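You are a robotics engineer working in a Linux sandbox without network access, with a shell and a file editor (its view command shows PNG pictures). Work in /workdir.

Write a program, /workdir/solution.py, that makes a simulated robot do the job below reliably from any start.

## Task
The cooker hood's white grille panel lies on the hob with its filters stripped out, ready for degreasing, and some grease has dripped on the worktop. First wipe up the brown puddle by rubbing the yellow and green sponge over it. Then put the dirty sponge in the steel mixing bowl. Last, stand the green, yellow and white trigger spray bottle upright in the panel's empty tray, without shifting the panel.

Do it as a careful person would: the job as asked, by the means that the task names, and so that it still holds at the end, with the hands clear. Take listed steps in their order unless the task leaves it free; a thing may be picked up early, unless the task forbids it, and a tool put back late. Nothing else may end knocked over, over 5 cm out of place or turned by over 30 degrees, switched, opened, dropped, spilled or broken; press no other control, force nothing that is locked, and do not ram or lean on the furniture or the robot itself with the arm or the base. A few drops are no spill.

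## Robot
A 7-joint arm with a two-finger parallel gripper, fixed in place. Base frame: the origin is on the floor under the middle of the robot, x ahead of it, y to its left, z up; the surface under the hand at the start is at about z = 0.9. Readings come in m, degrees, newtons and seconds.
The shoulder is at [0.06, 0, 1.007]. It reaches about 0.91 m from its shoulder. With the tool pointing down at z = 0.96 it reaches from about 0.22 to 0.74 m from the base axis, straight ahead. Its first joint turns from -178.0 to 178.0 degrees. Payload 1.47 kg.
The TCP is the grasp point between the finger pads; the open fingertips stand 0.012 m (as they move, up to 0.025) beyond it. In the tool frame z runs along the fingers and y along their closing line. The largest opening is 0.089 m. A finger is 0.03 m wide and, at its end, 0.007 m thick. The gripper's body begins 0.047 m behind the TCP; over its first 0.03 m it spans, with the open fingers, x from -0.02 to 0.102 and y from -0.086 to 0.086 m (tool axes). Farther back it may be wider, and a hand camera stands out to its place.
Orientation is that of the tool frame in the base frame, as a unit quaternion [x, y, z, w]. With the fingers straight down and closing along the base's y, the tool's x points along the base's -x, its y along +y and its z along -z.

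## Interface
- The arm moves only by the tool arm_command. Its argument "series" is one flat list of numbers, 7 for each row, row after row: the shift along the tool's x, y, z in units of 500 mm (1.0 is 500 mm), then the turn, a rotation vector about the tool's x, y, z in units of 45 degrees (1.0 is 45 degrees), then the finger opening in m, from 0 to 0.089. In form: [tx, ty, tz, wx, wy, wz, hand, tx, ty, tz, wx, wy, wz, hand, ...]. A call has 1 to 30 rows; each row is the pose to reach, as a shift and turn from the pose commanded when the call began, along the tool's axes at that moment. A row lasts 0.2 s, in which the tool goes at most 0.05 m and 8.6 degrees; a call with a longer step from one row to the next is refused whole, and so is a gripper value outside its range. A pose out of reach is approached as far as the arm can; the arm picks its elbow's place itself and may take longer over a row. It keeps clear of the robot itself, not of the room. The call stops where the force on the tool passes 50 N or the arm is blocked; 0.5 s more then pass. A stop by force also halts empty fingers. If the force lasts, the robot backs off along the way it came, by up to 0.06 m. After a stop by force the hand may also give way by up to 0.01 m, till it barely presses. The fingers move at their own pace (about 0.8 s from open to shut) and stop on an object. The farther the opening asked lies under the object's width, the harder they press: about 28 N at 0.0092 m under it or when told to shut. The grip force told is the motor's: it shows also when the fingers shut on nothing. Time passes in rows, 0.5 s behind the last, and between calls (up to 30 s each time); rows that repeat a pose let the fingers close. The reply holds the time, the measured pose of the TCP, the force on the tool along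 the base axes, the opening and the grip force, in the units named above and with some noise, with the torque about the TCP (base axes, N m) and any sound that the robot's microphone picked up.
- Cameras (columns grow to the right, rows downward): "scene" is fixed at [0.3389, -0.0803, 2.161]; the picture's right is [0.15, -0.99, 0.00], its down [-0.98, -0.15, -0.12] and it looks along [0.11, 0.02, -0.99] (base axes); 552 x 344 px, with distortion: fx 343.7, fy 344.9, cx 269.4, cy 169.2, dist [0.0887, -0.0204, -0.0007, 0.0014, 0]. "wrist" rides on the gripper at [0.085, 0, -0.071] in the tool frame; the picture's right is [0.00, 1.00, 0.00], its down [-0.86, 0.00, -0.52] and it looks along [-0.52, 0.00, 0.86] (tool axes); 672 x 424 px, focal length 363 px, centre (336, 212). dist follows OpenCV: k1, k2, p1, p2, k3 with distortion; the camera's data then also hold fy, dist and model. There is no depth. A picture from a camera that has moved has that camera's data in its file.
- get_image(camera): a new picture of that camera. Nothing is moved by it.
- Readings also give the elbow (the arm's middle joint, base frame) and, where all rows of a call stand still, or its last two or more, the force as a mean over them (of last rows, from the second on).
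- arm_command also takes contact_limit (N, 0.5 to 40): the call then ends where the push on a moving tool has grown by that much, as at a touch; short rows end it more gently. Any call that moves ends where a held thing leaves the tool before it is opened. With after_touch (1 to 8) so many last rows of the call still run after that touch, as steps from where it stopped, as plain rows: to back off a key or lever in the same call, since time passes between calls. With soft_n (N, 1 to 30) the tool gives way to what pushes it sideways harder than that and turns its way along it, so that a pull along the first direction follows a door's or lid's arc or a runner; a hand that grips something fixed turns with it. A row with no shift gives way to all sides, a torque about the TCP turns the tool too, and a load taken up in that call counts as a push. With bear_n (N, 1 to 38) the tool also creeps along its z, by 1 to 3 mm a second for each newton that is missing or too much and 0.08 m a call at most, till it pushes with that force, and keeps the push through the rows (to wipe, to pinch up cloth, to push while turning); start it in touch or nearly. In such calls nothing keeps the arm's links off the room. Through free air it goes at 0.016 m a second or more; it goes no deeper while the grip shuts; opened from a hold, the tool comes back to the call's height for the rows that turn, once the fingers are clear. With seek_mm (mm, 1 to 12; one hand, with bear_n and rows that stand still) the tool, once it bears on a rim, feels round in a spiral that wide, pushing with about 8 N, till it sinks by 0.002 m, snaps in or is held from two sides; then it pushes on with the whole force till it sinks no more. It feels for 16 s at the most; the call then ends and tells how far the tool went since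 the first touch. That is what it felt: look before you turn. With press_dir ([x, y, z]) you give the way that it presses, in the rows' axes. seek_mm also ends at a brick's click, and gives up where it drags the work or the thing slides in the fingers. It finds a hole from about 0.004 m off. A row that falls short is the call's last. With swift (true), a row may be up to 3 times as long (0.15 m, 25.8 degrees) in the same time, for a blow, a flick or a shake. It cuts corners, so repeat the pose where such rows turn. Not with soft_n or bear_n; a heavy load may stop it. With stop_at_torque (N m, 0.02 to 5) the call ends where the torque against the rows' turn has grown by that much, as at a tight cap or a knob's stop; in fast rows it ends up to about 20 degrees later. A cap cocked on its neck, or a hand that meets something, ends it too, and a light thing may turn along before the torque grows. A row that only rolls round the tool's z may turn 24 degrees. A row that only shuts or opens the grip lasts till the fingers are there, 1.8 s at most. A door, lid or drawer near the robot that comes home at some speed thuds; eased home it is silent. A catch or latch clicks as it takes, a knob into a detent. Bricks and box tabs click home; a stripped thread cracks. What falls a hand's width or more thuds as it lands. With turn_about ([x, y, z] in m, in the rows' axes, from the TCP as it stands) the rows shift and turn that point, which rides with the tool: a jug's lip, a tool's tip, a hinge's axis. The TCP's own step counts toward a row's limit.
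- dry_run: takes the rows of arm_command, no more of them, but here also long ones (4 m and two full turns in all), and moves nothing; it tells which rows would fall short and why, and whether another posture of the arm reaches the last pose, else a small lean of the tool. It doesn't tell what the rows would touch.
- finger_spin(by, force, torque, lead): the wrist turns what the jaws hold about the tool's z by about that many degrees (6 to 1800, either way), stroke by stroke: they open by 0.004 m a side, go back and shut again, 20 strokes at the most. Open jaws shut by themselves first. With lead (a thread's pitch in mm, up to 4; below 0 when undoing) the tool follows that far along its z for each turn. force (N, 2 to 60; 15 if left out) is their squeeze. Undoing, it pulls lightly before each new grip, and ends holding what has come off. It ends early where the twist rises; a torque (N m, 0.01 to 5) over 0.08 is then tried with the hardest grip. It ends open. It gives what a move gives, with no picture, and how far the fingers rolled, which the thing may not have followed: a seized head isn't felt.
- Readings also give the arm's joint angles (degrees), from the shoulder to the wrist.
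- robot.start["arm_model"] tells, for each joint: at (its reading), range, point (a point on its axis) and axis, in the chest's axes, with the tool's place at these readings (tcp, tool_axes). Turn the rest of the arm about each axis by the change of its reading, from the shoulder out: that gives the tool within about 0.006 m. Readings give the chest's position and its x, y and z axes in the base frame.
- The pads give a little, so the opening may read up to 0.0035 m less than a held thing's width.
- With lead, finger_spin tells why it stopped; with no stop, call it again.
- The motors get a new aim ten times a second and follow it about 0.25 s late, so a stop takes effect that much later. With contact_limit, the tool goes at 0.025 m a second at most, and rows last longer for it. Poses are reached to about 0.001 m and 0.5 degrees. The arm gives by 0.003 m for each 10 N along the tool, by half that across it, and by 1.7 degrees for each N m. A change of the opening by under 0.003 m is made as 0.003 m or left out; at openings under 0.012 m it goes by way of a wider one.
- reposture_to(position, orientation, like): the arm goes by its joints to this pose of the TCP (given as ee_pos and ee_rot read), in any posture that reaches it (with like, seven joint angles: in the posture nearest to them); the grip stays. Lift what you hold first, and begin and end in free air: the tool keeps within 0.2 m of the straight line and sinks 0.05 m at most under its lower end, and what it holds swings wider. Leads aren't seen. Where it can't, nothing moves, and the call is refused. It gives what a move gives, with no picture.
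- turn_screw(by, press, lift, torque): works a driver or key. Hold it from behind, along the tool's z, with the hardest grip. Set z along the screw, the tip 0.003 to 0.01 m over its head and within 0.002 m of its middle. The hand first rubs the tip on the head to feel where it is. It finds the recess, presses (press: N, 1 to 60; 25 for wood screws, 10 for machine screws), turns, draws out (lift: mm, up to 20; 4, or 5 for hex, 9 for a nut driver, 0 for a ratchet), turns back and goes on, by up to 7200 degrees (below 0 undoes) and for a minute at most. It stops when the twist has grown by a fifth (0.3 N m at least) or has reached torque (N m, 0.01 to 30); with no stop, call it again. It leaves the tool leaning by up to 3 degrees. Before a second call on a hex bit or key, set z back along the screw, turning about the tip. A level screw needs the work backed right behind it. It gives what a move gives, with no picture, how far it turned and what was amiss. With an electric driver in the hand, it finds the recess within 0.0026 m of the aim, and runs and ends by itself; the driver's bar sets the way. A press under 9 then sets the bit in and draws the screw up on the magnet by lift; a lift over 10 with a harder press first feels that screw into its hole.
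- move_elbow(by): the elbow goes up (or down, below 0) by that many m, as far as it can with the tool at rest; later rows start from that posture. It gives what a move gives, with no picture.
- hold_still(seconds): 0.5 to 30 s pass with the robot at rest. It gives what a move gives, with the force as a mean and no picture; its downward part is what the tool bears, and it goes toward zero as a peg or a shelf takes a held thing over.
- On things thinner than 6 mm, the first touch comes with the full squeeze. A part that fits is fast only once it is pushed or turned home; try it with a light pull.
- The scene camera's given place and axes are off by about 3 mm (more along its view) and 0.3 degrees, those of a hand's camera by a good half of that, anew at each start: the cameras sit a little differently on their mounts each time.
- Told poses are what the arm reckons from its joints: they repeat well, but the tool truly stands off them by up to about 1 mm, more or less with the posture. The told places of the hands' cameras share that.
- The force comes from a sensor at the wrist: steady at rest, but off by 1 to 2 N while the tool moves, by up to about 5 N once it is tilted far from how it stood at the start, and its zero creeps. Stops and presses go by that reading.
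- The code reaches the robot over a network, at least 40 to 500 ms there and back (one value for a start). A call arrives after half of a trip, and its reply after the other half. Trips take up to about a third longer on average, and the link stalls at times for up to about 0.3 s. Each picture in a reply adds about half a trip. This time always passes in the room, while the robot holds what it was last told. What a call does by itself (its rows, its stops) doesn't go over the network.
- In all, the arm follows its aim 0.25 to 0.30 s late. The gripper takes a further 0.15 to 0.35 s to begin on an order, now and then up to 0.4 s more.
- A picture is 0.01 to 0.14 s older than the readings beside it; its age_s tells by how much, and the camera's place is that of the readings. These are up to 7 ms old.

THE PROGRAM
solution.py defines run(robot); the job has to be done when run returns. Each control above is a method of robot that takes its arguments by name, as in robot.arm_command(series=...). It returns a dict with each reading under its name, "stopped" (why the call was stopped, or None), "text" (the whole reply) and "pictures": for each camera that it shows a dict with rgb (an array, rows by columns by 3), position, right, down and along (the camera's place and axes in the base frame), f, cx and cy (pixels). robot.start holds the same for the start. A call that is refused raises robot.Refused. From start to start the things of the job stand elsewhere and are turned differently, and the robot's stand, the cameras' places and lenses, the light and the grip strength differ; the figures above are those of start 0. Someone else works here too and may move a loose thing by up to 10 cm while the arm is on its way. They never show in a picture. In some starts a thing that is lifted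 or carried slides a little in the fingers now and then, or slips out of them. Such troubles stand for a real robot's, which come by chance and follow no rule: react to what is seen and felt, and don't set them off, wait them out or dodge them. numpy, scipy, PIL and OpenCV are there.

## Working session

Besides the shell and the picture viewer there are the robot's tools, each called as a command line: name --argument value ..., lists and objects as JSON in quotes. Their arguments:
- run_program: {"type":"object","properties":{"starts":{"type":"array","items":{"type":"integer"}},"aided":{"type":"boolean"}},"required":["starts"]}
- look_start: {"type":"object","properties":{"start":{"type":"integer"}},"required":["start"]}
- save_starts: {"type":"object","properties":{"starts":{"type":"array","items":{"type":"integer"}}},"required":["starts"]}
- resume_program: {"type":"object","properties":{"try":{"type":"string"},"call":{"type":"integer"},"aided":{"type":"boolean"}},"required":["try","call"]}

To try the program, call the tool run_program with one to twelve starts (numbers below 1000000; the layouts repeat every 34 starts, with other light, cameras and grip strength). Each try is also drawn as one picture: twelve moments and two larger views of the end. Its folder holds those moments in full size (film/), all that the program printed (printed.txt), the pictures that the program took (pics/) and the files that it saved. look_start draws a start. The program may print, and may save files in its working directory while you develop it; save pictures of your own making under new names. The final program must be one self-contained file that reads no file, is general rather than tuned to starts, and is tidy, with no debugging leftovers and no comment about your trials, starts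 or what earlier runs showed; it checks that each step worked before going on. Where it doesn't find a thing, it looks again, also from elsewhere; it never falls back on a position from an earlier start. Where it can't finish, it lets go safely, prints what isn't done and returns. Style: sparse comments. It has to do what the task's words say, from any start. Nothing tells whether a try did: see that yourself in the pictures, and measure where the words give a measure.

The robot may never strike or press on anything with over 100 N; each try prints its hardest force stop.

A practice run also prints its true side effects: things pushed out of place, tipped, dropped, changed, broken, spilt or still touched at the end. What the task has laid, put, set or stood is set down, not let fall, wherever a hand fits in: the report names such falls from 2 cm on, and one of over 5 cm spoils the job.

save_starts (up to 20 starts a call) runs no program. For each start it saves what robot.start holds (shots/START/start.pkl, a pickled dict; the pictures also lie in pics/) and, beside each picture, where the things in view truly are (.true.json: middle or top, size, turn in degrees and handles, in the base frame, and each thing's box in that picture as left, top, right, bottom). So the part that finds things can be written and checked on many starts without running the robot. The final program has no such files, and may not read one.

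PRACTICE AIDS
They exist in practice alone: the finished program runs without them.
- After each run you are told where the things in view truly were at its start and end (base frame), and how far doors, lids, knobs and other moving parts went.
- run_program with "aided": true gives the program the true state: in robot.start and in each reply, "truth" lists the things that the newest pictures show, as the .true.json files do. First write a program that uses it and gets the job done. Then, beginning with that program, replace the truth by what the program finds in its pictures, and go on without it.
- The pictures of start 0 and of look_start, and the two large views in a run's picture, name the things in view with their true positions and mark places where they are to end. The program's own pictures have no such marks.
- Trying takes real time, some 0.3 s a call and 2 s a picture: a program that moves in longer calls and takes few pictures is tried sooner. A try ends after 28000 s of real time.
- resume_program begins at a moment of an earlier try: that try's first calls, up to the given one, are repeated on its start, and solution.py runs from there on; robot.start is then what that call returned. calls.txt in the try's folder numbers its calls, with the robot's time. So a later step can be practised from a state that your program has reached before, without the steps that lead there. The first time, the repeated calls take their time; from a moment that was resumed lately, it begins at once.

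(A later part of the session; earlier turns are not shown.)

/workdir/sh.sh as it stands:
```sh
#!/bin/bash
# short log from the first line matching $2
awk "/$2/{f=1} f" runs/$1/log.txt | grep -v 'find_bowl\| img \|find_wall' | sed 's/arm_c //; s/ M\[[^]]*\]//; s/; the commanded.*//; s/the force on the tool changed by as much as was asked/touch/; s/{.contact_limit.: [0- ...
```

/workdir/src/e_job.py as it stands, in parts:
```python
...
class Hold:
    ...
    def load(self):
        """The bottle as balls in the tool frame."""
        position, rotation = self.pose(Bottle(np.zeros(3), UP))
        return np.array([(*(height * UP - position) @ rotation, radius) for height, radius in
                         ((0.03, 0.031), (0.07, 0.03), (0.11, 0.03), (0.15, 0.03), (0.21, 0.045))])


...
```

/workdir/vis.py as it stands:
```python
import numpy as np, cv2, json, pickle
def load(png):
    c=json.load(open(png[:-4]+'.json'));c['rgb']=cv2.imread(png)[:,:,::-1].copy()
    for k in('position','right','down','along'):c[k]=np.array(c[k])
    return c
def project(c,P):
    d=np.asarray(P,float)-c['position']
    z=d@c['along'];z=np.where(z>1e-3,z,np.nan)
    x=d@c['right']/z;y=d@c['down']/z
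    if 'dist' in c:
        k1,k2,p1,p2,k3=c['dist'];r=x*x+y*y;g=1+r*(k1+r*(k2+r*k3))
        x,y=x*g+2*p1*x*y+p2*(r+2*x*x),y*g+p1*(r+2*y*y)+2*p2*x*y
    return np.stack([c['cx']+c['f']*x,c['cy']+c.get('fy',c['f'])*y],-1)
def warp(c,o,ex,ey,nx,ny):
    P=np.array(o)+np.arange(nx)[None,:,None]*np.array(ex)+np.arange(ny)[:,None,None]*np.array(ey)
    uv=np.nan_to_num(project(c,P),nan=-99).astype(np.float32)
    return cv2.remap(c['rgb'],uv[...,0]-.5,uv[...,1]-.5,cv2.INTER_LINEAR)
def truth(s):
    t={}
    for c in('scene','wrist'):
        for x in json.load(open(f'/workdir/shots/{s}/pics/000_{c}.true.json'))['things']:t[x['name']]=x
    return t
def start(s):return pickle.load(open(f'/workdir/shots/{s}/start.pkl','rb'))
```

run_program --starts '[0,4,6,10,13,30]'

```text
start 0: the program ran to its end; ended at 47 s after 29 calls; force stops 0; side effects: sponge was laid on the spill, not wiped over it; picture: runs/016_start0/film.png
truly, at the start (base frame, m): sponge middle [0.338, 0.284, 0.916]; steel mixing bowl middle [0.391, -0.308, 0.962], turned -108.0 degrees; degreaser spray bottle middle [0.786, -0.45, 1.019], turned 101.0 degrees; grille panel tray top [0.76, 0.0, 0.947], turned -90.0 degrees
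truly, at the end (base frame, m): sponge middle [0.338, 0.284, 0.916]; steel mixing bowl middle [0.391, -0.308, 0.962], turned -108.0 degrees; degreaser spray bottle middle [0.757, 0.001, 1.067], turned 143.0 degrees; spray trigger middle [0.777, -0.013, 1.153], turned to -0.0 degrees (shut 0.0, open 20.0); small burner cap middle [0.685, -0.078, 0.924], turned -90.0 degrees; large burner cap middle [0.685, 0.135, 0.924], turned -90.0 degrees; hood grille panel middle [0.782, 0.0, 0.998], turned -90.0 degrees; right pan support middle [0.798, -0.083, 0.925], turned -90.0 degrees; left pan support middle [0.8, 0.134, 0.925], turned -90.0 degrees; front right knob middle [0.693, -0.262, 0.92], turned to 0.0 degrees (shut 0.0, open 170.0); medium burner cap middle [0.91, -0.078, 0.924], turned -90.0 degrees; medium burner cap middle [0.91, 0.135, 0.924], turned -90.0 degrees; back left knob middle [0.771, -0.262, 0.92], turned to 0.0 degrees (shut 0.0, open 170.0); back right knob middle [0.849, -0.262, 0.92], turned to 0.0 degrees (shut 0.0, open 170.0); right slide bolt middle [0.989, 0.244, 1.038], slid to 0.0 (shut 0.0, open 0.012)
truly, parts that move: back right knob turns from 0 (shut) to 170 (open) degrees: 0 at the start, 0 to 0 on the way, 0 at the end; kitchen door turns from 0 (shut) to 90 (open) degrees: 90 at the start, 90 to 90 on the way, 90 at the end; spray trigger turns from 0 (shut) to 20 (open) degrees: -0 at the start, -0 to -0 on the way, -0 at the end; left slide bolt slides from 0 (shut) to 12 (open) mm: 0 at the start, 0 to 0 on the way, 0 at the end; back left knob turns from 0 (shut) to 170 (open) degrees: 0 at the start, 0 to 0 on the way, 0 at the end; front right knob turns from 0 (shut) to 170 (open) degrees: 0 at the start, 0 to 0 on the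 way, 0 at the end; right slide bolt slides from 0 (shut) to 12 (open) mm: 0 at the start, 0 to 0 on the way, 0 at the end
slip at -0.363 0.0396 0.0 [0.0, -0.1, 0.2]

start 4: the program ran to its end; ended at 86 s after 37 calls; force stops 0; side effects: sponge was laid on the spill, not wiped over it; picture: runs/016_start4/film.png
truly, at the start (base frame, m): sponge middle [0.493, 0.358, 0.916]; steel mixing bowl middle [0.419, -0.245, 0.962], turned 176.0 degrees; degreaser spray bottle middle [0.651, -0.544, 1.019], turned -103.0 degrees; grille panel tray top [0.81, 0.0, 0.947], turned -90.0 degrees
truly, at the end (base frame, m): sponge middle [0.493, 0.358, 0.916]; steel mixing bowl middle [0.419, -0.245, 0.962], turned 176.0 degrees; degreaser spray bottle middle [0.721, 0.01, 1.067], turned -19.0 degrees; grille panel tray top [0.81, 0.0, 0.947], turned -90.0 degrees; spray trigger middle [0.697, 0.018, 1.153], turned to -0.0 degrees (shut 0.0, open 20.0); large burner cap middle [0.735, 0.135, 0.924], turned -90.0 degrees; small burner cap middle [0.735, -0.078, 0.924], turned -90.0 degrees; hood grille panel middle [0.832, 0.0, 0.998], turned -90.0 degrees; left pan support middle [0.85, 0.134, 0.925], turned -90.0 degrees; right pan support middle [0.848, -0.083, 0.925], turned -90.0 degrees; front left knob middle [0.665, -0.262, 0.92], turned to 0.0 degrees (shut 0.0, open 170.0); front right knob middle [0.743, -0.262, 0.92], turned to 0.0 degrees (shut 0.0, open 170.0); medium burner cap middle [0.96, 0.135, 0.924], turned -90.0 degrees; medium burner cap middle [0.96, -0.078, 0.924], turned -90.0 degrees; back left knob middle [0.821, -0.262, 0.92], turned to 0.0 degrees (shut 0.0, open 170.0); oven mode dial middle [0.297, 0.142, 0.806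], turned to 0.0 degrees (shut 0.0, open 270.0)
truly, parts that move: front left knob turns from 0 (shut) to 170 (open) degrees: 0 at the start, 0 to 0 on the way, 0 at the end; kitchen door turns from 0 (shut) to 90 (open) degrees: 90 at the start, 90 to 90 on the way, 90 at the end; front right knob turns from 0 (shut) to 170 (open) degrees: 0 at the start, 0 to 0 on the way, 0 at the end; back left knob turns from 0 (shut) to 170 (open) degrees: 0 at the start, 0 to 0 on the way, 0 at the end; spray trigger turns from 0 (shut) to 20 (open) degrees: -0 at the start, -0 to -0 on the way, -0 at the end; back right knob turns from 0 (shut) to 170 (open) degrees: 0 at the start, 0 to 0 on the way, 0 at the end; oven mode dial turns from 0 (shut) to 270 (open) degrees: 0 at the start, 0 to 0 on the way, 0 at the end
slip at -0.344 0.0661 27.7 [0.5, 0.6, -2.7]

start 6: the program ran to its end; ended at 40 s after 21 calls; force stops 0; side effects: sponge was laid on the spill, not wiped over it; picture: runs/016_start6/film.png
truly, at the start (base frame, m): sponge middle [0.455, 0.23, 0.916]; steel mixing bowl middle [0.405, -0.231, 0.962], turned -92.0 degrees; degreaser spray bottle middle [0.821, -0.392, 1.019], turned -144.0 degrees; grille panel tray top [0.76, 0.0, 0.947], turned -90.0 degrees
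truly, at the end (base frame, m): sponge middle [0.455, 0.23, 0.916]; steel mixing bowl middle [0.405, -0.231, 0.962], turned -92.0 degrees; degreaser spray bottle middle [0.741, 0.009, 1.067], turned -137.0 degrees; spray trigger middle [0.759, 0.025, 1.153], turned to -0.0 degrees (shut 0.0, open 20.0); large burner cap middle [0.685, 0.135, 0.924], turned -90.0 degrees; small burner cap middle [0.685, -0.078, 0.924], turned -90.0 degrees; hood grille panel middle [0.782, 0.0, 0.998], turned -90.0 degrees; left pan support middle [0.8, 0.135, 0.925], turned -90.0 degrees; right pan support middle [0.799, -0.083, 0.925], turned -90.0 degrees; medium burner cap middle [0.91, 0.135, 0.924], turned -90.0 degrees; medium burner cap middle [0.91, -0.078, 0.924], turned -90.0 degrees; front left knob middle [0.615, -0.262, 0.92], turned to 0.0 degrees (shut 0.0, open 170.0); front right knob middle [0.693, -0.262, 0.92], turned to 0.0 degrees (shut 0.0, open 170.0); back left knob middle [0.771, -0.262, 0.92], turned to 0.0 degrees (shut 0.0, open 170.0); right slide bolt middle [0.989, 0.244, 1.038], slid to 0.0 (shut 0.0, open 0.012); back right knob middle [0.849, -0.262, 0.92], turned to 0.0 degrees (shut 0.0, open 170.0)
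truly, parts that move: front right knob turns from 0 (shut) to 170 (open) degrees: 0 at the start, 0 to 0 on the way, 0 at the end; kitchen door turns from 0 (shut) to 90 (open) degrees: 90 at the start, 90 to 90 on the way, 90 at the end; spray trigger turns from 0 (shut) to 20 (open) degrees: -0 at the start, -0 to -0 on the way, -0 at the end; back right knob turns from 0 (shut) to 170 (open) degrees: 0 at the start, 0 to 0 on the way, 0 at the end; left slide bolt slides from 0 (shut) to 12 (open) mm: 0 at the start, 0 to 0 on the way, 0 at the end; back left knob turns from 0 (shut) to 170 (open) degrees: 0 at the start, 0 to 0 on the way, 0 at the end; front left knob turns from 0 (shut) to 170 (open) degrees: 0 at the start, 0 to 0 on the way, 0 at the end; right slide bolt slides from 0 (shut) to 12 (open) mm: 0 at the start, 0 to 0 on the way, 0 at the end
slip at -0.354 0.0432 16.2 [0.1, -0.6, -5.4]

start 10: the program ran to its end; ended at 97 s after 53 calls; force stops 0; side effects: mixing bowl was pushed out of place; sponge was laid on the spill, not wiped over it; picture: runs/016_start10/film.png
truly, at the start (base frame, m): sponge middle [0.499, 0.362, 0.916]; steel mixing bowl middle [0.419, -0.202, 0.962], turned 92.0 degrees; degreaser spray bottle middle [0.673, -0.545, 1.019], turned 61.0 degrees; grille panel tray top [0.81, -0.05, 0.947], turned -90.0 degrees; oven temperature dial middle [0.297, -0.248, 0.806], turned to 0.0 degrees (shut 0.0, open 260.0)
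truly, at the end (base frame, m): sponge middle [0.499, 0.362, 0.916]; steel mixing bowl middle [0.146, -0.353, 0.062], turned 66.0 degrees; degreaser spray bottle middle [0.804, -0.044, 1.067], turned -23.0 degrees; grille panel tray top [0.812, -0.05, 0.947], turned -90.0 degrees; spray trigger middle [0.782, -0.034, 1.153], turned to -0.0 degrees (shut 0.0, open 20.0); large burner cap middle [0.735, 0.085, 0.924], turned -90.0 degrees; small burner cap middle [0.735, -0.128, 0.924], turned -90.0 degrees; hood grille panel middle [0.833, -0.05, 0.998], turned -90.0 degrees; left pan support middle [0.85, 0.084, 0.925], turned -90.0 degrees; right pan support middle [0.848, -0.133, 0.925], turned -90.0 degrees; medium burner cap middle [0.96, 0.085, 0.924], turned -90.0 degrees; front right knob middle [0.743, -0.312, 0.92], turned to 0.0 degrees (shut 0.0, open 170.0); back left knob middle [0.821, -0.312, 0.92], turned to 0.0 degrees (shut 0.0, open 170.0); back right knob middle [0.899, -0.312, 0.92], turned to 0.0 degrees (shut 0.0, open 170.0)
truly, parts that move: oven temperature dial turns from 0 (shut) to 260 (open) degrees: 0 at the start, 0 to 0 on the way, 0 at the end; front left knob turns from 0 (shut) to 170 (open) degrees: 0 at the start, 0 to 0 on the way, 0 at the end; front right knob turns from 0 (shut) to 170 (open) degrees: 0 at the start, 0 to 0 on the way, 0 at the end; kitchen door turns from 0 (shut) to 90 (open) degrees: 90 at the start, 90 to 90 on the way, 90 at the end; back left knob turns from 0 (shut) to 170 (open) degrees: 0 at the start, 0 to 0 on the way, 0 at the end; back right knob turns from 0 (shut) to 170 (open) degrees: 0 at the start, 0 to 0 on the way, 0 at the end; spray trigger turns from 0 (shut) to 20 (open) degrees: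 -0 at the start, -0 to -0 on the way, -0 at the end; right slide bolt slides from 0 (shut) to 12 (open) mm: 0 at the start, 0 to 0 on the way, 0 at the end
slip at -0.311 0.0506 27.5 [-0.4, 0.0, 0.0]

start 13: the program ran to its end; ended at 110 s after 72 calls; force stops 0; side effects: spray tipped; mixing bowl was pushed out of place; spray is still touched; spray trigger is still touched; sponge was laid on the spill, not wiped over it; picture: runs/016_start13/film.png
truly, at the start (base frame, m): sponge middle [0.47, 0.304, 0.916]; steel mixing bowl middle [0.41, -0.18, 0.962], turned -90.0 degrees; degreaser spray bottle middle [0.713, -0.527, 1.019], turned 45.0 degrees; grille panel tray top [0.76, 0.0, 0.947], turned -90.0 degrees; oven mode dial middle [0.247, 0.142, 0.806], turned to 0.0 degrees (shut 0.0, open 270.0)
truly, at the end (base frame, m): sponge middle [0.471, 0.306, 0.916]; steel mixing bowl middle [0.464, 0.145, 0.962], turned 128.0 degrees; degreaser spray bottle middle [0.388, 0.089, 1.159], turned 125.0 degrees; grille panel tray top [0.76, 0.0, 0.947], turned -90.0 degrees; large burner cap middle [0.685, 0.135, 0.924], turned -90.0 degrees; oven mode dial middle [0.247, 0.142, 0.806], turned to 0.0 degrees (shut 0.0, open 270.0); small burner cap middle [0.685, -0.078, 0.924], turned -90.0 degrees; left pan support middle [0.8, 0.134, 0.925], turned -90.0 degrees
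truly, parts that move: oven mode dial turns from 0 (shut) to 270 (open) degrees: 0 at the start, 0 to 0 on the way, 0 at the end; kitchen door turns from 0 (shut) to 90 (open) degrees: 90 at the start, 90 to 90 on the way, 90 at the end; back right knob turns from 0 (shut) to 170 (open) degrees: 0 at the start, 0 to 0 on the way, 0 at the end; spray trigger turns from 0 (shut) to 20 (open) degrees: -0 at the start, -0 to -0 on the way, -0 at the end; back left knob turns from 0 (shut) to 170 (open) degrees: 0 at the start, 0 to 0 on the way, 0 at the end; front left knob turns from 0 (shut) to 170 (open) degrees: 0 at the start, 0 to 0 on the way, 0 at the end; right slide bolt slides from 0 (shut) to 12 (open) mm: 0 at the start, 0 to 0 on the way, -0 at the end; fan speed slider slides from 0 (shut) to 45 (open) mm: 0 at the start, 0 to 0 on the way, 0 at the end
slip at -0.25 0.0489 23.5 [-0.1, -0.1, 0.0]
trouble the bottle was not found
trouble the bottle is where the hand cannot take it

start 30: the program ran to its end; ended at 95 s after 45 calls; force stops 0; side effects: spray tipped; sponge was laid on the spill, not wiped over it; picture: runs/016_start30/film.png
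truly, at the start (base frame, m): sponge middle [0.405, 0.415, 0.916]; steel mixing bowl middle [0.385, -0.143, 0.962], turned -10.0 degrees; degreaser spray bottle middle [0.755, -0.385, 1.019], turned 170.0 degrees; grille panel tray top [0.76, 0.0, 0.947], turned -90.0 degrees
truly, at the end (base frame, m): sponge middle [0.405, 0.415, 0.916]; steel mixing bowl middle [0.385, -0.143, 0.962], turned -10.0 degrees; degreaser spray bottle middle [0.733, -0.468, 0.925], turned 163.0 degrees; grille panel tray top [0.76, 0.0, 0.947], turned -90.0 degrees; large burner cap middle [0.685, 0.135, 0.924], turned -90.0 degrees; oven mode dial middle [0.247, 0.142, 0.806], turned to 0.0 degrees (shut 0.0, open 270.0); small burner cap middle [0.685, -0.078, 0.924], turned -90.0 degrees; left pan support middle [0.8, 0.134, 0.925], turned -90.0 degrees
truly, parts that move: front right knob turns from 0 (shut) to 170 (open) degrees: 0 at the start, 0 to 0 on the way, 0 at the end; kitchen door turns from 0 (shut) to 90 (open) degrees: 90 at the start, 90 to 90 on the way, 90 at the end; spray trigger turns from 0 (shut) to 20 (open) degrees: -0 at the start, -0 to -0 on the way, -0 at the end; back left knob turns from 0 (shut) to 170 (open) degrees: 0 at the start, 0 to 0 on the way, 0 at the end; back right knob turns from 0 (shut) to 170 (open) degrees: 0 at the start, 0 to 0 on the way, 0 at the end; left slide bolt slides from 0 (shut) to 12 (open) mm: 0 at the start, 0 to 0 on the way, 0 at the end; front left knob turns from 0 (shut) to 170 (open) degrees: 0 at the start, 0 to 0 on the way, 0 at the end; oven mode dial turns from 0 (shut) to 270 (open) degrees: 0 at the start, 0 to 0 on the way, 0 at the end
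slip at -0.271 0.0399 0.0 [-0.2, -0.4, -0.8]
trouble the bottle is where the hand cannot take it
trouble the bottle is where the hand cannot take it
```

View /workdir/runs/016_start10/film.png

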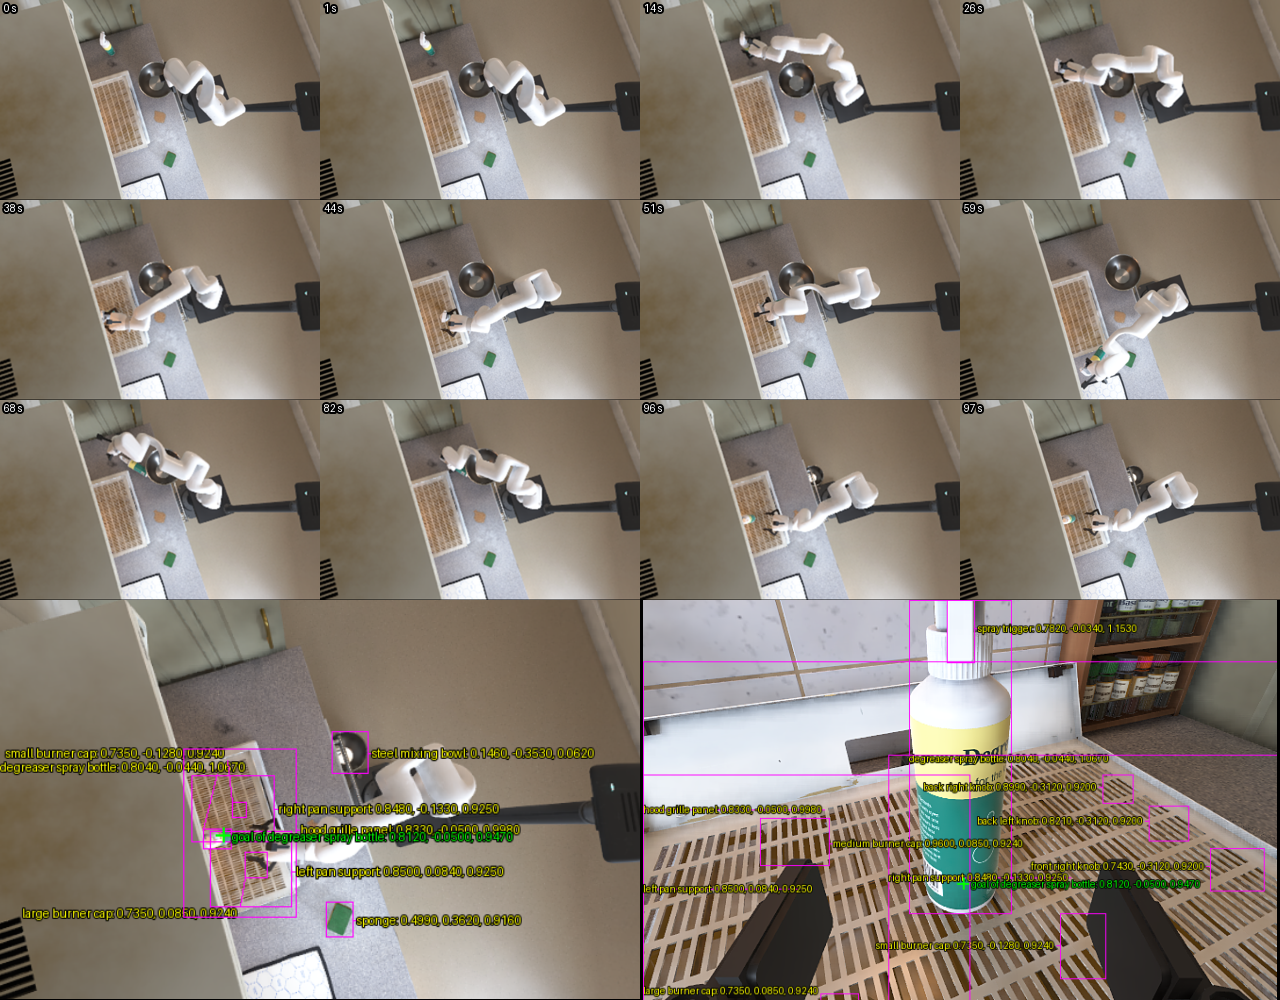

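```bash
cd /workdir && ./sh.sh 016_start10 ' grip ' 190
```

```text
10 t16.2 c0.0 grip n1 p[0.673,-0.533,1.042] F[-0.9,-0.4,0.7] w0.0576 g27.7 q[-72,50,43,70,-139,12,110] 
11 t19.7 c0.0 carry_bottle n10 p[0.698,-0.439,1.089] F[0.2,0.7,3.1] w0.0518 g27.8 q[-69,37,43,81,-133,13,112] 
12 t23.9 c0.0 carry_bottle n10 p[0.725,-0.335,1.143] F[-0.4,0.0,0.0] w0.0506 g27.5 q[-62,26,41,88,-118,15,104] 
13 t25.7 c0.0 carry_bottle n5 p[0.725,-0.335,1.19] F[-0.5,0.1,-3.9] w0.0506 g27.1 q[-62,24,40,86,-102,13,90] 
14 t31.9 c0.0 carry_bottle n27 p[0.803,-0.042,1.189] F[-0.7,0.0,-4.4] w0.0506 g27.1 q[-37,24,47,87,-103,34,93] 
15 t35.0 c0.0 set_bottle_down n12 CL p[0.802,-0.043,1.143] F[-0.5,-0.1,-2.4] w0.0506 g27.0 q[-38,26,48,91,-111,36,101] stopped in row 6: touch
16 t36.4 c0.0 grip n1 p[0.802,-0.044,1.142] F[-0.6,-0.1,-4.0] w0.0669 g0.0 q[-38,26,48,91,-111,35,102] 
17 t38.0 c0.0 set_bottle_down n6 CL p[0.802,-0.044,1.14] F[-0.6,-0.3,0.4] w0.0669 g0.8 q[-38,26,47,91,-112,35,102] stopped in row 3: touch
18 t39.4 c0.0 grip n1 p[0.802,-0.043,1.138] F[-0.2,0.1,-3.4] w0.089 g0.0 q[-38,26,47,91,-112,35,102] 
19 t41.0 c0.0 release n3 CL p[0.802,-0.044,1.137] F[-0.9,-0.3,0.7] w0.089 g0.2 q[-37,26,46,91,-113,35,103] stopped in row 3: touch
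20 t43.5 c0.0 release n8 p[0.693,0.004,1.134] F[1.0,-1.8,7.9] w0.089 g0.2 q[-43,0,48,115,-108,29,117] 
 find_bottle -> None
 find_bottle -> None
24 t47.2 c0.1 go_to n6 p[0.618,-0.032,1.28] F[-0.1,0.0,-4.2] w0.0883 g0.0 q[-8,-14,3,104,4,41,-2] 
 find_bottle -> None
 find_bottle -> None
27 t49.8 c0.0 go_to n4 p[0.659,-0.04,1.167] F[0.3,0.1,-4.6] w0.0883 g0.1 q[-8,0,4,97,0,50,0] 
 find_bottle -> None
 find_bottle -> None
30 t53.2 c0.1 go_to n8 p[0.381,-0.072,1.171] F[0.0,0.0,-4.7] w0.0883 g0.1 q[-9,-53,-2,137,-3,63,3] 
 find_bottle -> None
 find_bottle -> None
33 t57.8 c0.1 go_to n14 p[0.721,0.291,1.163] F[-0.1,0.1,-5.0] w0.0883 g0.0 q[11,30,20,59,-13,60,6] 
 find_bottle -> None
 find_bottle -> None
36 t61.6 c0.1 go_to n10 p[0.393,0.202,1.17] F[-0.1,0.1,-4.3] w0.0883 g0.0 q[10,-42,14,131,16,58,-13] 
 find_bottle -> None
 find_bottle -> None
39 t67.4 c0.1 go_to n19 p[0.63,-0.445,1.171] F[-0.3,-0.4,-0.2] w0.089 g0.0 q[-27,30,-19,56,12,62,-5] 
 find_bottle -> Bottle(foot=[ 0.462, -0.292, 0.929], axis=[ 0.678, -0.735, 0. ], fit=(0.6918966994418175))
41 t71.1 c0.2 go_to n7 p[0.465,-0.314,1.099] F[-0.2,0.1,0.1] w0.089 g0.1 q[-18,-18,-17,126,-10,39,7] 
 find_bottle -> Bottle(foot=[ 0.463, -0.291, 0.929], axis=[ 0.687, -0.726, 0. ], fit=(0.6167816452201342))
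43 t75.4 c1.1 go_to n9 p[0.532,-0.364,1.01] F[0.0,0.1,-0.6] w0.089 g0.2 q[-24,30,-21,70,11,86,3] 
 find_bottle -> Bottle(foot=[ 0.462, -0.292, 0.929], axis=[ 0.683, -0.731, 0. ], fit=(0.5989794122991083))
45 t80.1 c0.3 close_in n3 CL p[0.527,-0.361,0.938] F[0.1,0.1,0.3] w0.089 g0.0 q[-22,30,-21,83,11,73,3] 
46 t81.8 c0.0 grip n1 p[0.527,-0.362,0.938] F[-0.7,-0.1,0.2] w0.0573 g27.6 q[-22,30,-21,83,11,73,3] 
47 t86.0 c0.0 carry_bottle n13 p[0.471,-0.319,1.13] F[0.0,0.0,-4.2] w0.0573 g27.7 q[-21,16,-22,70,6,99,5] {'heard': 'thud'}
48 t89.8 c0.1 go_to n15 p[0.802,-0.042,1.083] F[-0.6,-0.1,-4.4] w0.057 g28.2 q[6,23,-6,96,-132,32,141] 
49 t92.4 c0.0 set_bottle_down n6 CL p[0.802,-0.043,1.052] F[-0.1,0.0,-2.3] w0.057 g27.3 q[6,25,-5,97,-135,36,145] stopped in row 5: touch
50 t94.0 c0.0 grip n1 p[0.801,-0.043,1.052] F[-0.3,0.3,0.1] w0.0883 g0.0 q[6,25,-5,97,-135,36,145] 
51 t96.4 c0.0 release n8 p[0.693,0.005,1.082] F[-0.2,0.1,-0.1] w0.0883 g0.0 q[11,4,-2,122,-130,43,141] 
 find_bottle -> Bottle(foot=[ 0.824, -0.05 , 0.947], axis=[0., 0., 1.], fit=(0.8680373017632586))
```

```bash
cd /workdir && ./sh.sh 016_start13 ' grip ' 170 | head -16; ./sh.sh 016_start30 ' grip ' 170 | head -24;  ./sh.sh 016_start4 ' grip ' 170 | head -34; ls runs/016_start10/pics runs/016_start13/pics runs/016_start30/pics runs/016_start4/pics| grep 'wrist.png\|:' | tr '\n' ' '
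```

```text
10 t18.3 c0.0 grip n1 p[0.716,-0.519,1.043] F[-0.5,-0.6,0.2] w0.0576 g27.9 q[-61,53,32,59,-132,6,107] 
11 t22.1 c0.0 carry_bottle n15 p[0.725,-0.403,1.151] F[0.0,-0.1,-4.2] w0.0576 g28.2 q[-56,32,28,76,-111,6,98] 
12 t26.2 c0.0 carry_bottle n10 p[0.737,-0.229,1.143] F[-0.1,-0.1,0.0] w0.0489 g23.5 q[-50,17,33,95,-118,15,113] 
13 t28.8 c0.0 carry_bottle n5 p[0.737,-0.229,1.188] F[0.1,-0.1,-4.3] w0.0492 g23.0 q[-49,15,32,93,-103,12,98] 
14 t33.7 c0.0 carry_bottle n20 p[0.753,-0.003,1.189] F[0.2,-0.2,-4.2] w0.0489 g23.3 q[-33,11,39,99,-99,27,99] 
15 t37.0 c0.0 set_bottle_down n12 CL p[0.753,-0.003,1.138] F[0.2,-0.2,-2.9] w0.0489 g23.2 q[-32,13,38,102,-110,29,111] stopped in row 7: touch
16 t38.6 c0.0 grip n1 p[0.753,-0.002,1.136] F[0.3,0.1,-3.6] w0.0672 g0.0 q[-32,13,38,102,-110,29,111] 
17 t40.3 c0.0 set_bottle_down n5 CL p[0.753,-0.004,1.134] F[-0.2,-0.2,-0.5] w0.0675 g0.1 q[-31,13,37,103,-111,29,112] stopped in row 2: touch
18 t41.7 c0.0 grip n1 p[0.753,-0.003,1.133] F[0.3,0.1,-3.6] w0.0885 g0.1 q[-32,13,37,103,-112,29,113] 
19 t43.3 c0.0 release n3 CL p[0.753,-0.004,1.132] F[-0.3,-0.2,-0.1] w0.0888 g0.8 q[-31,13,37,103,-112,29,113] stopped in row 3: touch
20 t45.7 c0.0 release n8 p[0.64,0.04,1.131] F[1.1,-0.6,4.0] w0.0885 g0.1 q[-30,-12,36,125,-104,23,119] 
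 find_bottle -> None
 find_bottle -> None
24 t49.7 c0.1 go_to n7 p[0.64,0.002,1.319] F[0.1,-0.4,-4.5] w0.0879 g0.1 q[-1,6,1,63,1,77,0] 
 find_bottle -> None
 find_bottle -> Bottle(foot=[ 0.562, -0.048, 0.976], axis=[0.906, 0.424, 0. ], fit=(0.5143520399506032))
11 t18.4 c0.0 grip n1 p[0.745,-0.382,1.042] F[-0.6,-0.8,0.4] w0.0577 g27.2 q[-23,35,-10,78,-136,10,144] 
12 t21.8 c0.0 carry_bottle n14 p[0.746,-0.257,1.144] F[-0.2,-0.4,-0.8] w0.0399 g0.0 q[-13,20,-13,85,-127,1,131] {'heard': 'thud'}
13 t23.5 c0.0 grip n1 p[0.747,-0.256,1.144] F[-0.3,-0.4,-0.2] w0.0889 g0.0 q[-13,20,-13,85,-126,1,131] 
14 t25.7 c0.0 release n8 p[0.653,-0.206,1.18] F[0.0,-0.5,-0.2] w0.0889 g0.1 q[-11,-2,-12,109,-121,6,121] 
 find_bottle -> None
 find_bottle -> Bottle(foot=[ 0.741, -0.36 , 0.929], axis=[-0.303, -0.953, 0. ], fit=(0.6225447688790042))
18 t28.9 c0.1 go_to n7 p[0.642,-0.408,1.099] F[0.1,0.0,-0.2] w0.0889 g0.1 q[-28,23,-9,78,5,46,-3] 
 find_bottle -> Bottle(foot=[ 0.739, -0.356, 0.929], axis=[-0.234, -0.972, 0. ], fit=(0.63569354135836))
20 t37.8 c6.1 go_to n10 p[0.703,-0.392,1.002] F[0.1,-0.1,0.2] w0.0886 g0.1 q[-13,44,-26,61,4,54,77] 
 find_bottle -> Bottle(foot=[ 0.742, -0.358, 0.929], axis=[-0.231, -0.973, 0. ], fit=(0.6788553066071452))
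22 t42.1 c0.4 close_in n3 CL p[0.722,-0.426,0.937] F[-0.1,0.0,0.7] w0.0889 g0.0 q[-18,56,-24,52,6,51,76] 
23 t43.8 c0.0 grip n1 p[0.722,-0.426,0.937] F[0.1,0.0,0.9] w0.0577 g27.7 q[-18,55,-24,52,6,51,76] 
24 t45.4 c0.0 carry_bottle n20 p[0.705,-0.395,1.02] F[-0.1,-0.2,0.1] w0.0395 g0.0 q[-14,44,-26,58,4,56,76] stopped in row 6: the held thing left the tool
25 t47.1 c0.0 grip n1 p[0.705,-0.395,1.021] F[0.0,-0.3,0.2] w0.0889 g0.1 q[-14,44,-26,58,4,56,76] 
26 t49.3 c0.0 release n8 p[0.679,-0.35,1.128] F[-0.2,-0.6,0.5] w0.0889 g0.0 q[-9,35,-28,55,2,68,77] 
 find_bottle -> Bottle(foot=[ 0.758, -0.359, 0.929], axis=[-0.287, -0.958, 0. ], fit=(0.7052520824546049))
29 t52.6 c0.2 go_to n10 p[0.66,-0.408,1.098] F[0.1,0.1,-0.1] w0.0889 g0.0 q[-26,27,-11,73,7,48,-4] 
 find_bottle -> Bottle(foot=[ 0.756, -0.357, 0.929], axis=[-0.301, -0.954, 0. ], fit=(0.6284012159768388))
TROUBLE the bottle is where the hand cannot take it run>_bottle_only>stand_bottle_in_tray>bottle_plan
31 t64.0 c7.2 go_to n17 p[0.432,0.144,1.181] F[0.2,0.2,0.0] w0.0889 g0.0 q[3,-12,15,94,3,98,-3] 
 find_bottle -> Bottle(foot=[ 0.752, -0.36 , 0.929], axis=[-0.279, -0.96 , 0. ], fit=(0.5955918464737379))
34 t68.5 c0.1 go_to n17 p[0.654,-0.41,1.097] F[0.0,-0.3,-0.1] w0.0889 g0.0 q[-25,26,-13,75,8,48,-4] 
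 find_bottle -> Bottle(foot=[ 0.752, -0.355, 0.947], axis=[-0.255, -0.949, -0.183], fit=(0.6365575354869929))
36 t75.4 c4.7 repos reposture n0 p[0.69,-0.429,1.005] F[-0.1,-0.1,0.6] w0.0889 g0.0 q[-44,46,7,54,23,59,58] 
10 t18.3 c0.0 grip n1 p[0.645,-0.545,1.042] F[-0.3,0.2,2.0] w0.0574 g27.3 q[-61,39,24,77,-133,18,122] 
11 t21.6 c0.0 carry_bottle n12 p[0.686,-0.402,1.072] F[0.5,0.6,-3.2] w0.0574 g28.0 q[-59,27,30,91,-137,16,128] 
12 t25.2 c0.0 carry_bottle n10 p[0.708,-0.319,1.147] F[0.5,0.6,-2.7] w0.0661 g27.7 q[-54,19,29,91,-122,9,116] 
13 t27.9 c0.0 carry_bottle n5 p[0.708,-0.316,1.189] F[0.6,0.5,-2.9] w0.0661 g28.0 q[-52,17,26,90,-105,7,99] 
14 t34.8 c0.0 carry_bottle n30 p[0.798,0.009,1.189] F[0.9,0.2,-3.0] w0.0661 g28.6 q[-32,22,35,86,-102,8,91] 
15 t38.6 c0.0 set_bottle_down n12 CL p[0.798,0.009,1.126] F[1.1,0.5,-1.7] w0.0661 g27.4 q[-34,25,39,89,-127,12,114] stopped in row 8: touch
16 t40.4 c0.0 grip n1 p[0.798,0.009,1.126] F[0.8,0.2,-0.6] w0.0673 g0.0 q[-34,25,39,89,-128,12,115] 
17 t43.5 c0.0 set_bottle_down n4 CL p[0.799,0.008,1.09] F[0.9,0.8,1.3] w0.0673 g0.3 q[-36,28,42,91,-136,15,121] 
18 t45.2 c0.0 grip n1 p[0.799,0.008,1.09] F[0.5,0.6,1.6] w0.0889 g0.1 q[-36,28,42,91,-136,15,121] 
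19 t47.7 c0.0 release n8 p[0.679,0.017,1.127] F[1.1,0.3,-3.2] w0.0889 g0.1 q[-50,-2,50,112,-153,8,156] 
20 t49.7 c0.0 release n6 CL p[0.68,0.018,1.11] F[1.1,0.2,1.4] w0.0889 g0.0 q[-49,-1,50,114,-155,11,157] stopped in row 1: touch
21 t50.8 c0.0 grip n1 p[0.679,0.018,1.11] F[1.0,0.5,1.2] w0.0889 g0.0 q[-49,-1,50,114,-155,11,157] 
22 t53.4 c0.0 release n8 p[0.572,0.026,1.147] F[0.8,0.4,1.5] w0.0889 g0.0 q[-19,-23,18,128,-158,2,166] 
 find_bottle -> Bottle(foot=[0.669, 0.037, 0.94 ], axis=[ 0.846, -0.524, 0.1 ], fit=(0.49332630349594003))
25 t58.9 c0.3 repos reposture n0 p[0.671,-0.014,1.12] F[0.9,0.3,0.7] w0.0889 g0.0 q[-70,6,71,102,-9,43,6] 
 find_bottle -> Bottle(foot=[0.643, 0.041, 0.976], axis=[ 0.858, -0.514, 0. ], fit=(0.638214002027852))
27 t63.4 c1.8 go_to n7 p[0.698,0.008,1.058] F[0.3,0.0,0.8] w0.0889 g0.1 q[-23,40,48,56,-32,91,46] 
 find_bottle -> Bottle(foot=[0.645, 0.041, 0.976], axis=[ 0.852, -0.524, 0. ], fit=(0.6567395688299189))
29 t68.2 c0.3 close_in n3 CL p[0.706,0.004,0.984] F[0.2,-0.1,0.7] w0.0889 g0.0 q[-28,42,48,68,-33,80,48] 
30 t70.1 c0.0 grip n1 p[0.705,0.004,0.984] F[0.6,-0.1,0.9] w0.0574 g28.1 q[-28,42,48,68,-33,80,48] 
31 t73.6 c0.0 carry_bottle n13 p[0.58,0.004,1.129] F[0.3,0.1,-3.8] w0.0574 g28.4 q[-48,12,57,83,-13,88,40] 
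32 t77.7 c0.2 repos reposture n0 p[0.719,0.01,1.059] F[0.7,0.5,-2.6] w0.0574 g27.7 q[-19,13,29,121,-145,55,150] 
33 t80.3 c0.0 set_bottle_down n6 CL p[0.719,0.01,1.026] F[1.0,0.4,-1.1] w0.0574 g28.1 q[-18,17,28,123,-148,61,152] stopped in row 5: touch
34 t81.9 c0.0 grip n1 p[0.719,0.009,1.026] F[0.8,0.7,1.7] w0.0885 g0.0 q[-18,17,28,123,-148,61,152] 
35 t84.4 c0.0 release n8 p[0.606,0.051,1.057] F[0.8,0.4,1.9] w0.0885 g0.1 q[-14,-6,32,142,-134,59,153] 
 find_bottle -> Bottle(foot=[0.746, 0.004, 0.947], axis=[0., 0., 1.], fit=(0.8085456878814058))
runs/016_start10/pics: 000_wrist.png 005_wrist.png 007_wrist.png 009_wrist.png 029_wrist.png 032_wrist.png 035_wrist.png 038_wrist.png 041_wrist.png 044_wrist.png 047_wrist.png 050_wrist.png 053_wrist.png 065_wrist.png runs/016_start13/pics: 000_wrist.png 005_wrist.png 007_wrist.png 009_wrist.png 028_wrist.png 031_wrist.png 034_wrist.png 036_wrist.png 039_wrist.png 041_wrist.png 044_wrist.png 047_wrist.png 050_wrist.png 053_wrist.png 056_wrist.png 060_wrist.png 063_wrist.png 067_wrist.png 072_wrist.png 075_wrist.png 078_wrist.png 080_wrist.png runs/016_start30/pics: 000_wrist.png 006_wrist.png 008_wrist.png 010_wrist.png 020_wrist.png 023_wrist.png 026_wrist.png 035_wrist.png 037_wrist.png 043_wrist.png 046_wrist.png 048_wrist.png 051_wrist.png 054_wrist.png runs/016_start4/pics: 000_wrist.png 005_wrist.png 007_wrist.png 009_wrist.png 031_wrist.png 034_wrist.png 036_wrist.png 048_wrist.png 
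```

```bash
cd /workdir && cat tplan.py; ls shots | tr '\n' ' '; python3 -c "
import json,glob
print(json.dumps(json.load(open(glob.glob('shots/0/pics/*scene*.true.json')[0])))[:900])"
```

```text
import sys,time,numpy as np
from multiprocessing import Pool
from core import *
from vis import start,truth
class Stub:
    Refused=type('Refused',(Exception,),{})
    def __init__(s,n): s.start=start(n)
def job(n):
    j=Job(Stub(n));j.survey();return j
mode=sys.argv[1]
def one(n):
    j=job(n);rng=np.random.default_rng(n);room=j.room;room.wall=room.wall or -0.625;out=[]
    t=truth(n);B=t['degreaser spray bottle'];b0=at_height(np.array(B['centre'])+.0095*heading(np.radians(B['yaw'])),TOP)
    for k in range(int(sys.argv[2])):
        while True:
            if mode=='up':
                b=Bottle(b0+(k>0)*rng.uniform(0.03,0.1)*heading(rng.uniform(0,7)),UP)
                balls=np.array([[*(b.foot+UP*h),r] for h,r in((0.01,.029),(.06,.029),(.12,.029),(.22,.04))])
            else:
                p=b0+(room.panel.centre-b0)*rng.uniform(0,1)+rng.normal(0,0.03,3);fl=room.floor_at(p)
                b=Bottle(at_height(p,fl+BOTTLE_R),heading(rng.uniform(0,7)))
                balls=np.array([[*(b.foot+b.axis*h),.026] for h in(0.02,.06,.1,.14,.18,.22)])
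                if any(room.floor_at(x[:3])!=fl for x in balls):continue
            if replace(room,bottle=None).gap(balls,ignore=('floor',))>0 or (k==0 and mode=='up'):break
        room.bottle=b;t0=time.process_time()
        try:h,o=j.bottle_plan(b);r=(1,h.height,round(np.degrees(h.azimuth-(j.bearing(b.foot) if b.upright else 0))),round(np.degrees(h.dip)),h.opening,'tray' if o[1][0][2]>0.99 else 'lay')
        except Trouble:r=(0,)
        rel=round(np.degrees((np.arctan2(b.axis[1],b.axis[0])-j.bearing(b.middle)+np.pi)%(2*np.pi)-np.pi))
        out.append((n,k,np.round(room.panel.local(b.middle),2).tolist(),round(flat_distance(b.middle,j.arm.kinematics.shoulder),2),rel,r,round(time.process_time()-t0,1)))
    return out
with Pool(2) as p:R=sum(p.map(one,[n for n in range(34)]),[])
ok=[r for r in R if r[5][0]];print(len(ok),'of',len(R),'time max',max(r[6] for r in R),'mean',np.mean([r[6] for r in R]))
for r in [r for r in R if not r[5][0]][:30]:print(*r)
from collections import Counter
for i in range(1,6):print(Counter(r[5][i] for r in ok).most_common())
0 1 10 11 12 13 14 15 16 17 18 19 2 20 21 22 23 24 25 26 27 28 29 3 30 31 32 33 34 35 36 37 38 39 4 40 41 42 43 44 45 46 47 48 49 5 50 51 52 53 54 55 56 57 58 59 6 60 61 62 63 64 65 66 67 68 69 7 70 71 72 73 74 75 76 77 78 79 8 80 81 82 83 84 85 86 87 88 89 9 90 91 92 93 94 95 96 97 98 99 {"time_s": 0.0, "things": [{"name": "sponge", "centre": [0.338, 0.284, 0.916], "corners": [[0.369, 0.328, 0.917], [0.309, 0.33, 0.903], [0.307, 0.24, 0.903], [0.367, 0.238, 0.903]], "top_z": 0.932, "box": [150, 184, 181, 206]}, {"name": "steel mixing bowl", "centre": [0.391, -0.308, 0.962], "size": [0.26, 0.256, 0.125], "yaw": -108.0, "tilt": 0, "foot_top_z": [0.9, 1.025], "box": [298, 165, 377, 246]}, {"name": "degreaser spray bottle",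 "centre": [0.786, -0.45, 1.019], "size": [0.076, 0.057, 0.239], "yaw": 101.0, "tilt": 0, "foot_top_z": [0.9, 1.139], "box": [372, 79, 422, 113]}, {"name": "grille panel tray", "top": [0.76, 0.0, 0.947], "size": [0.536, 0.372], "yaw": -90.0}]}
```

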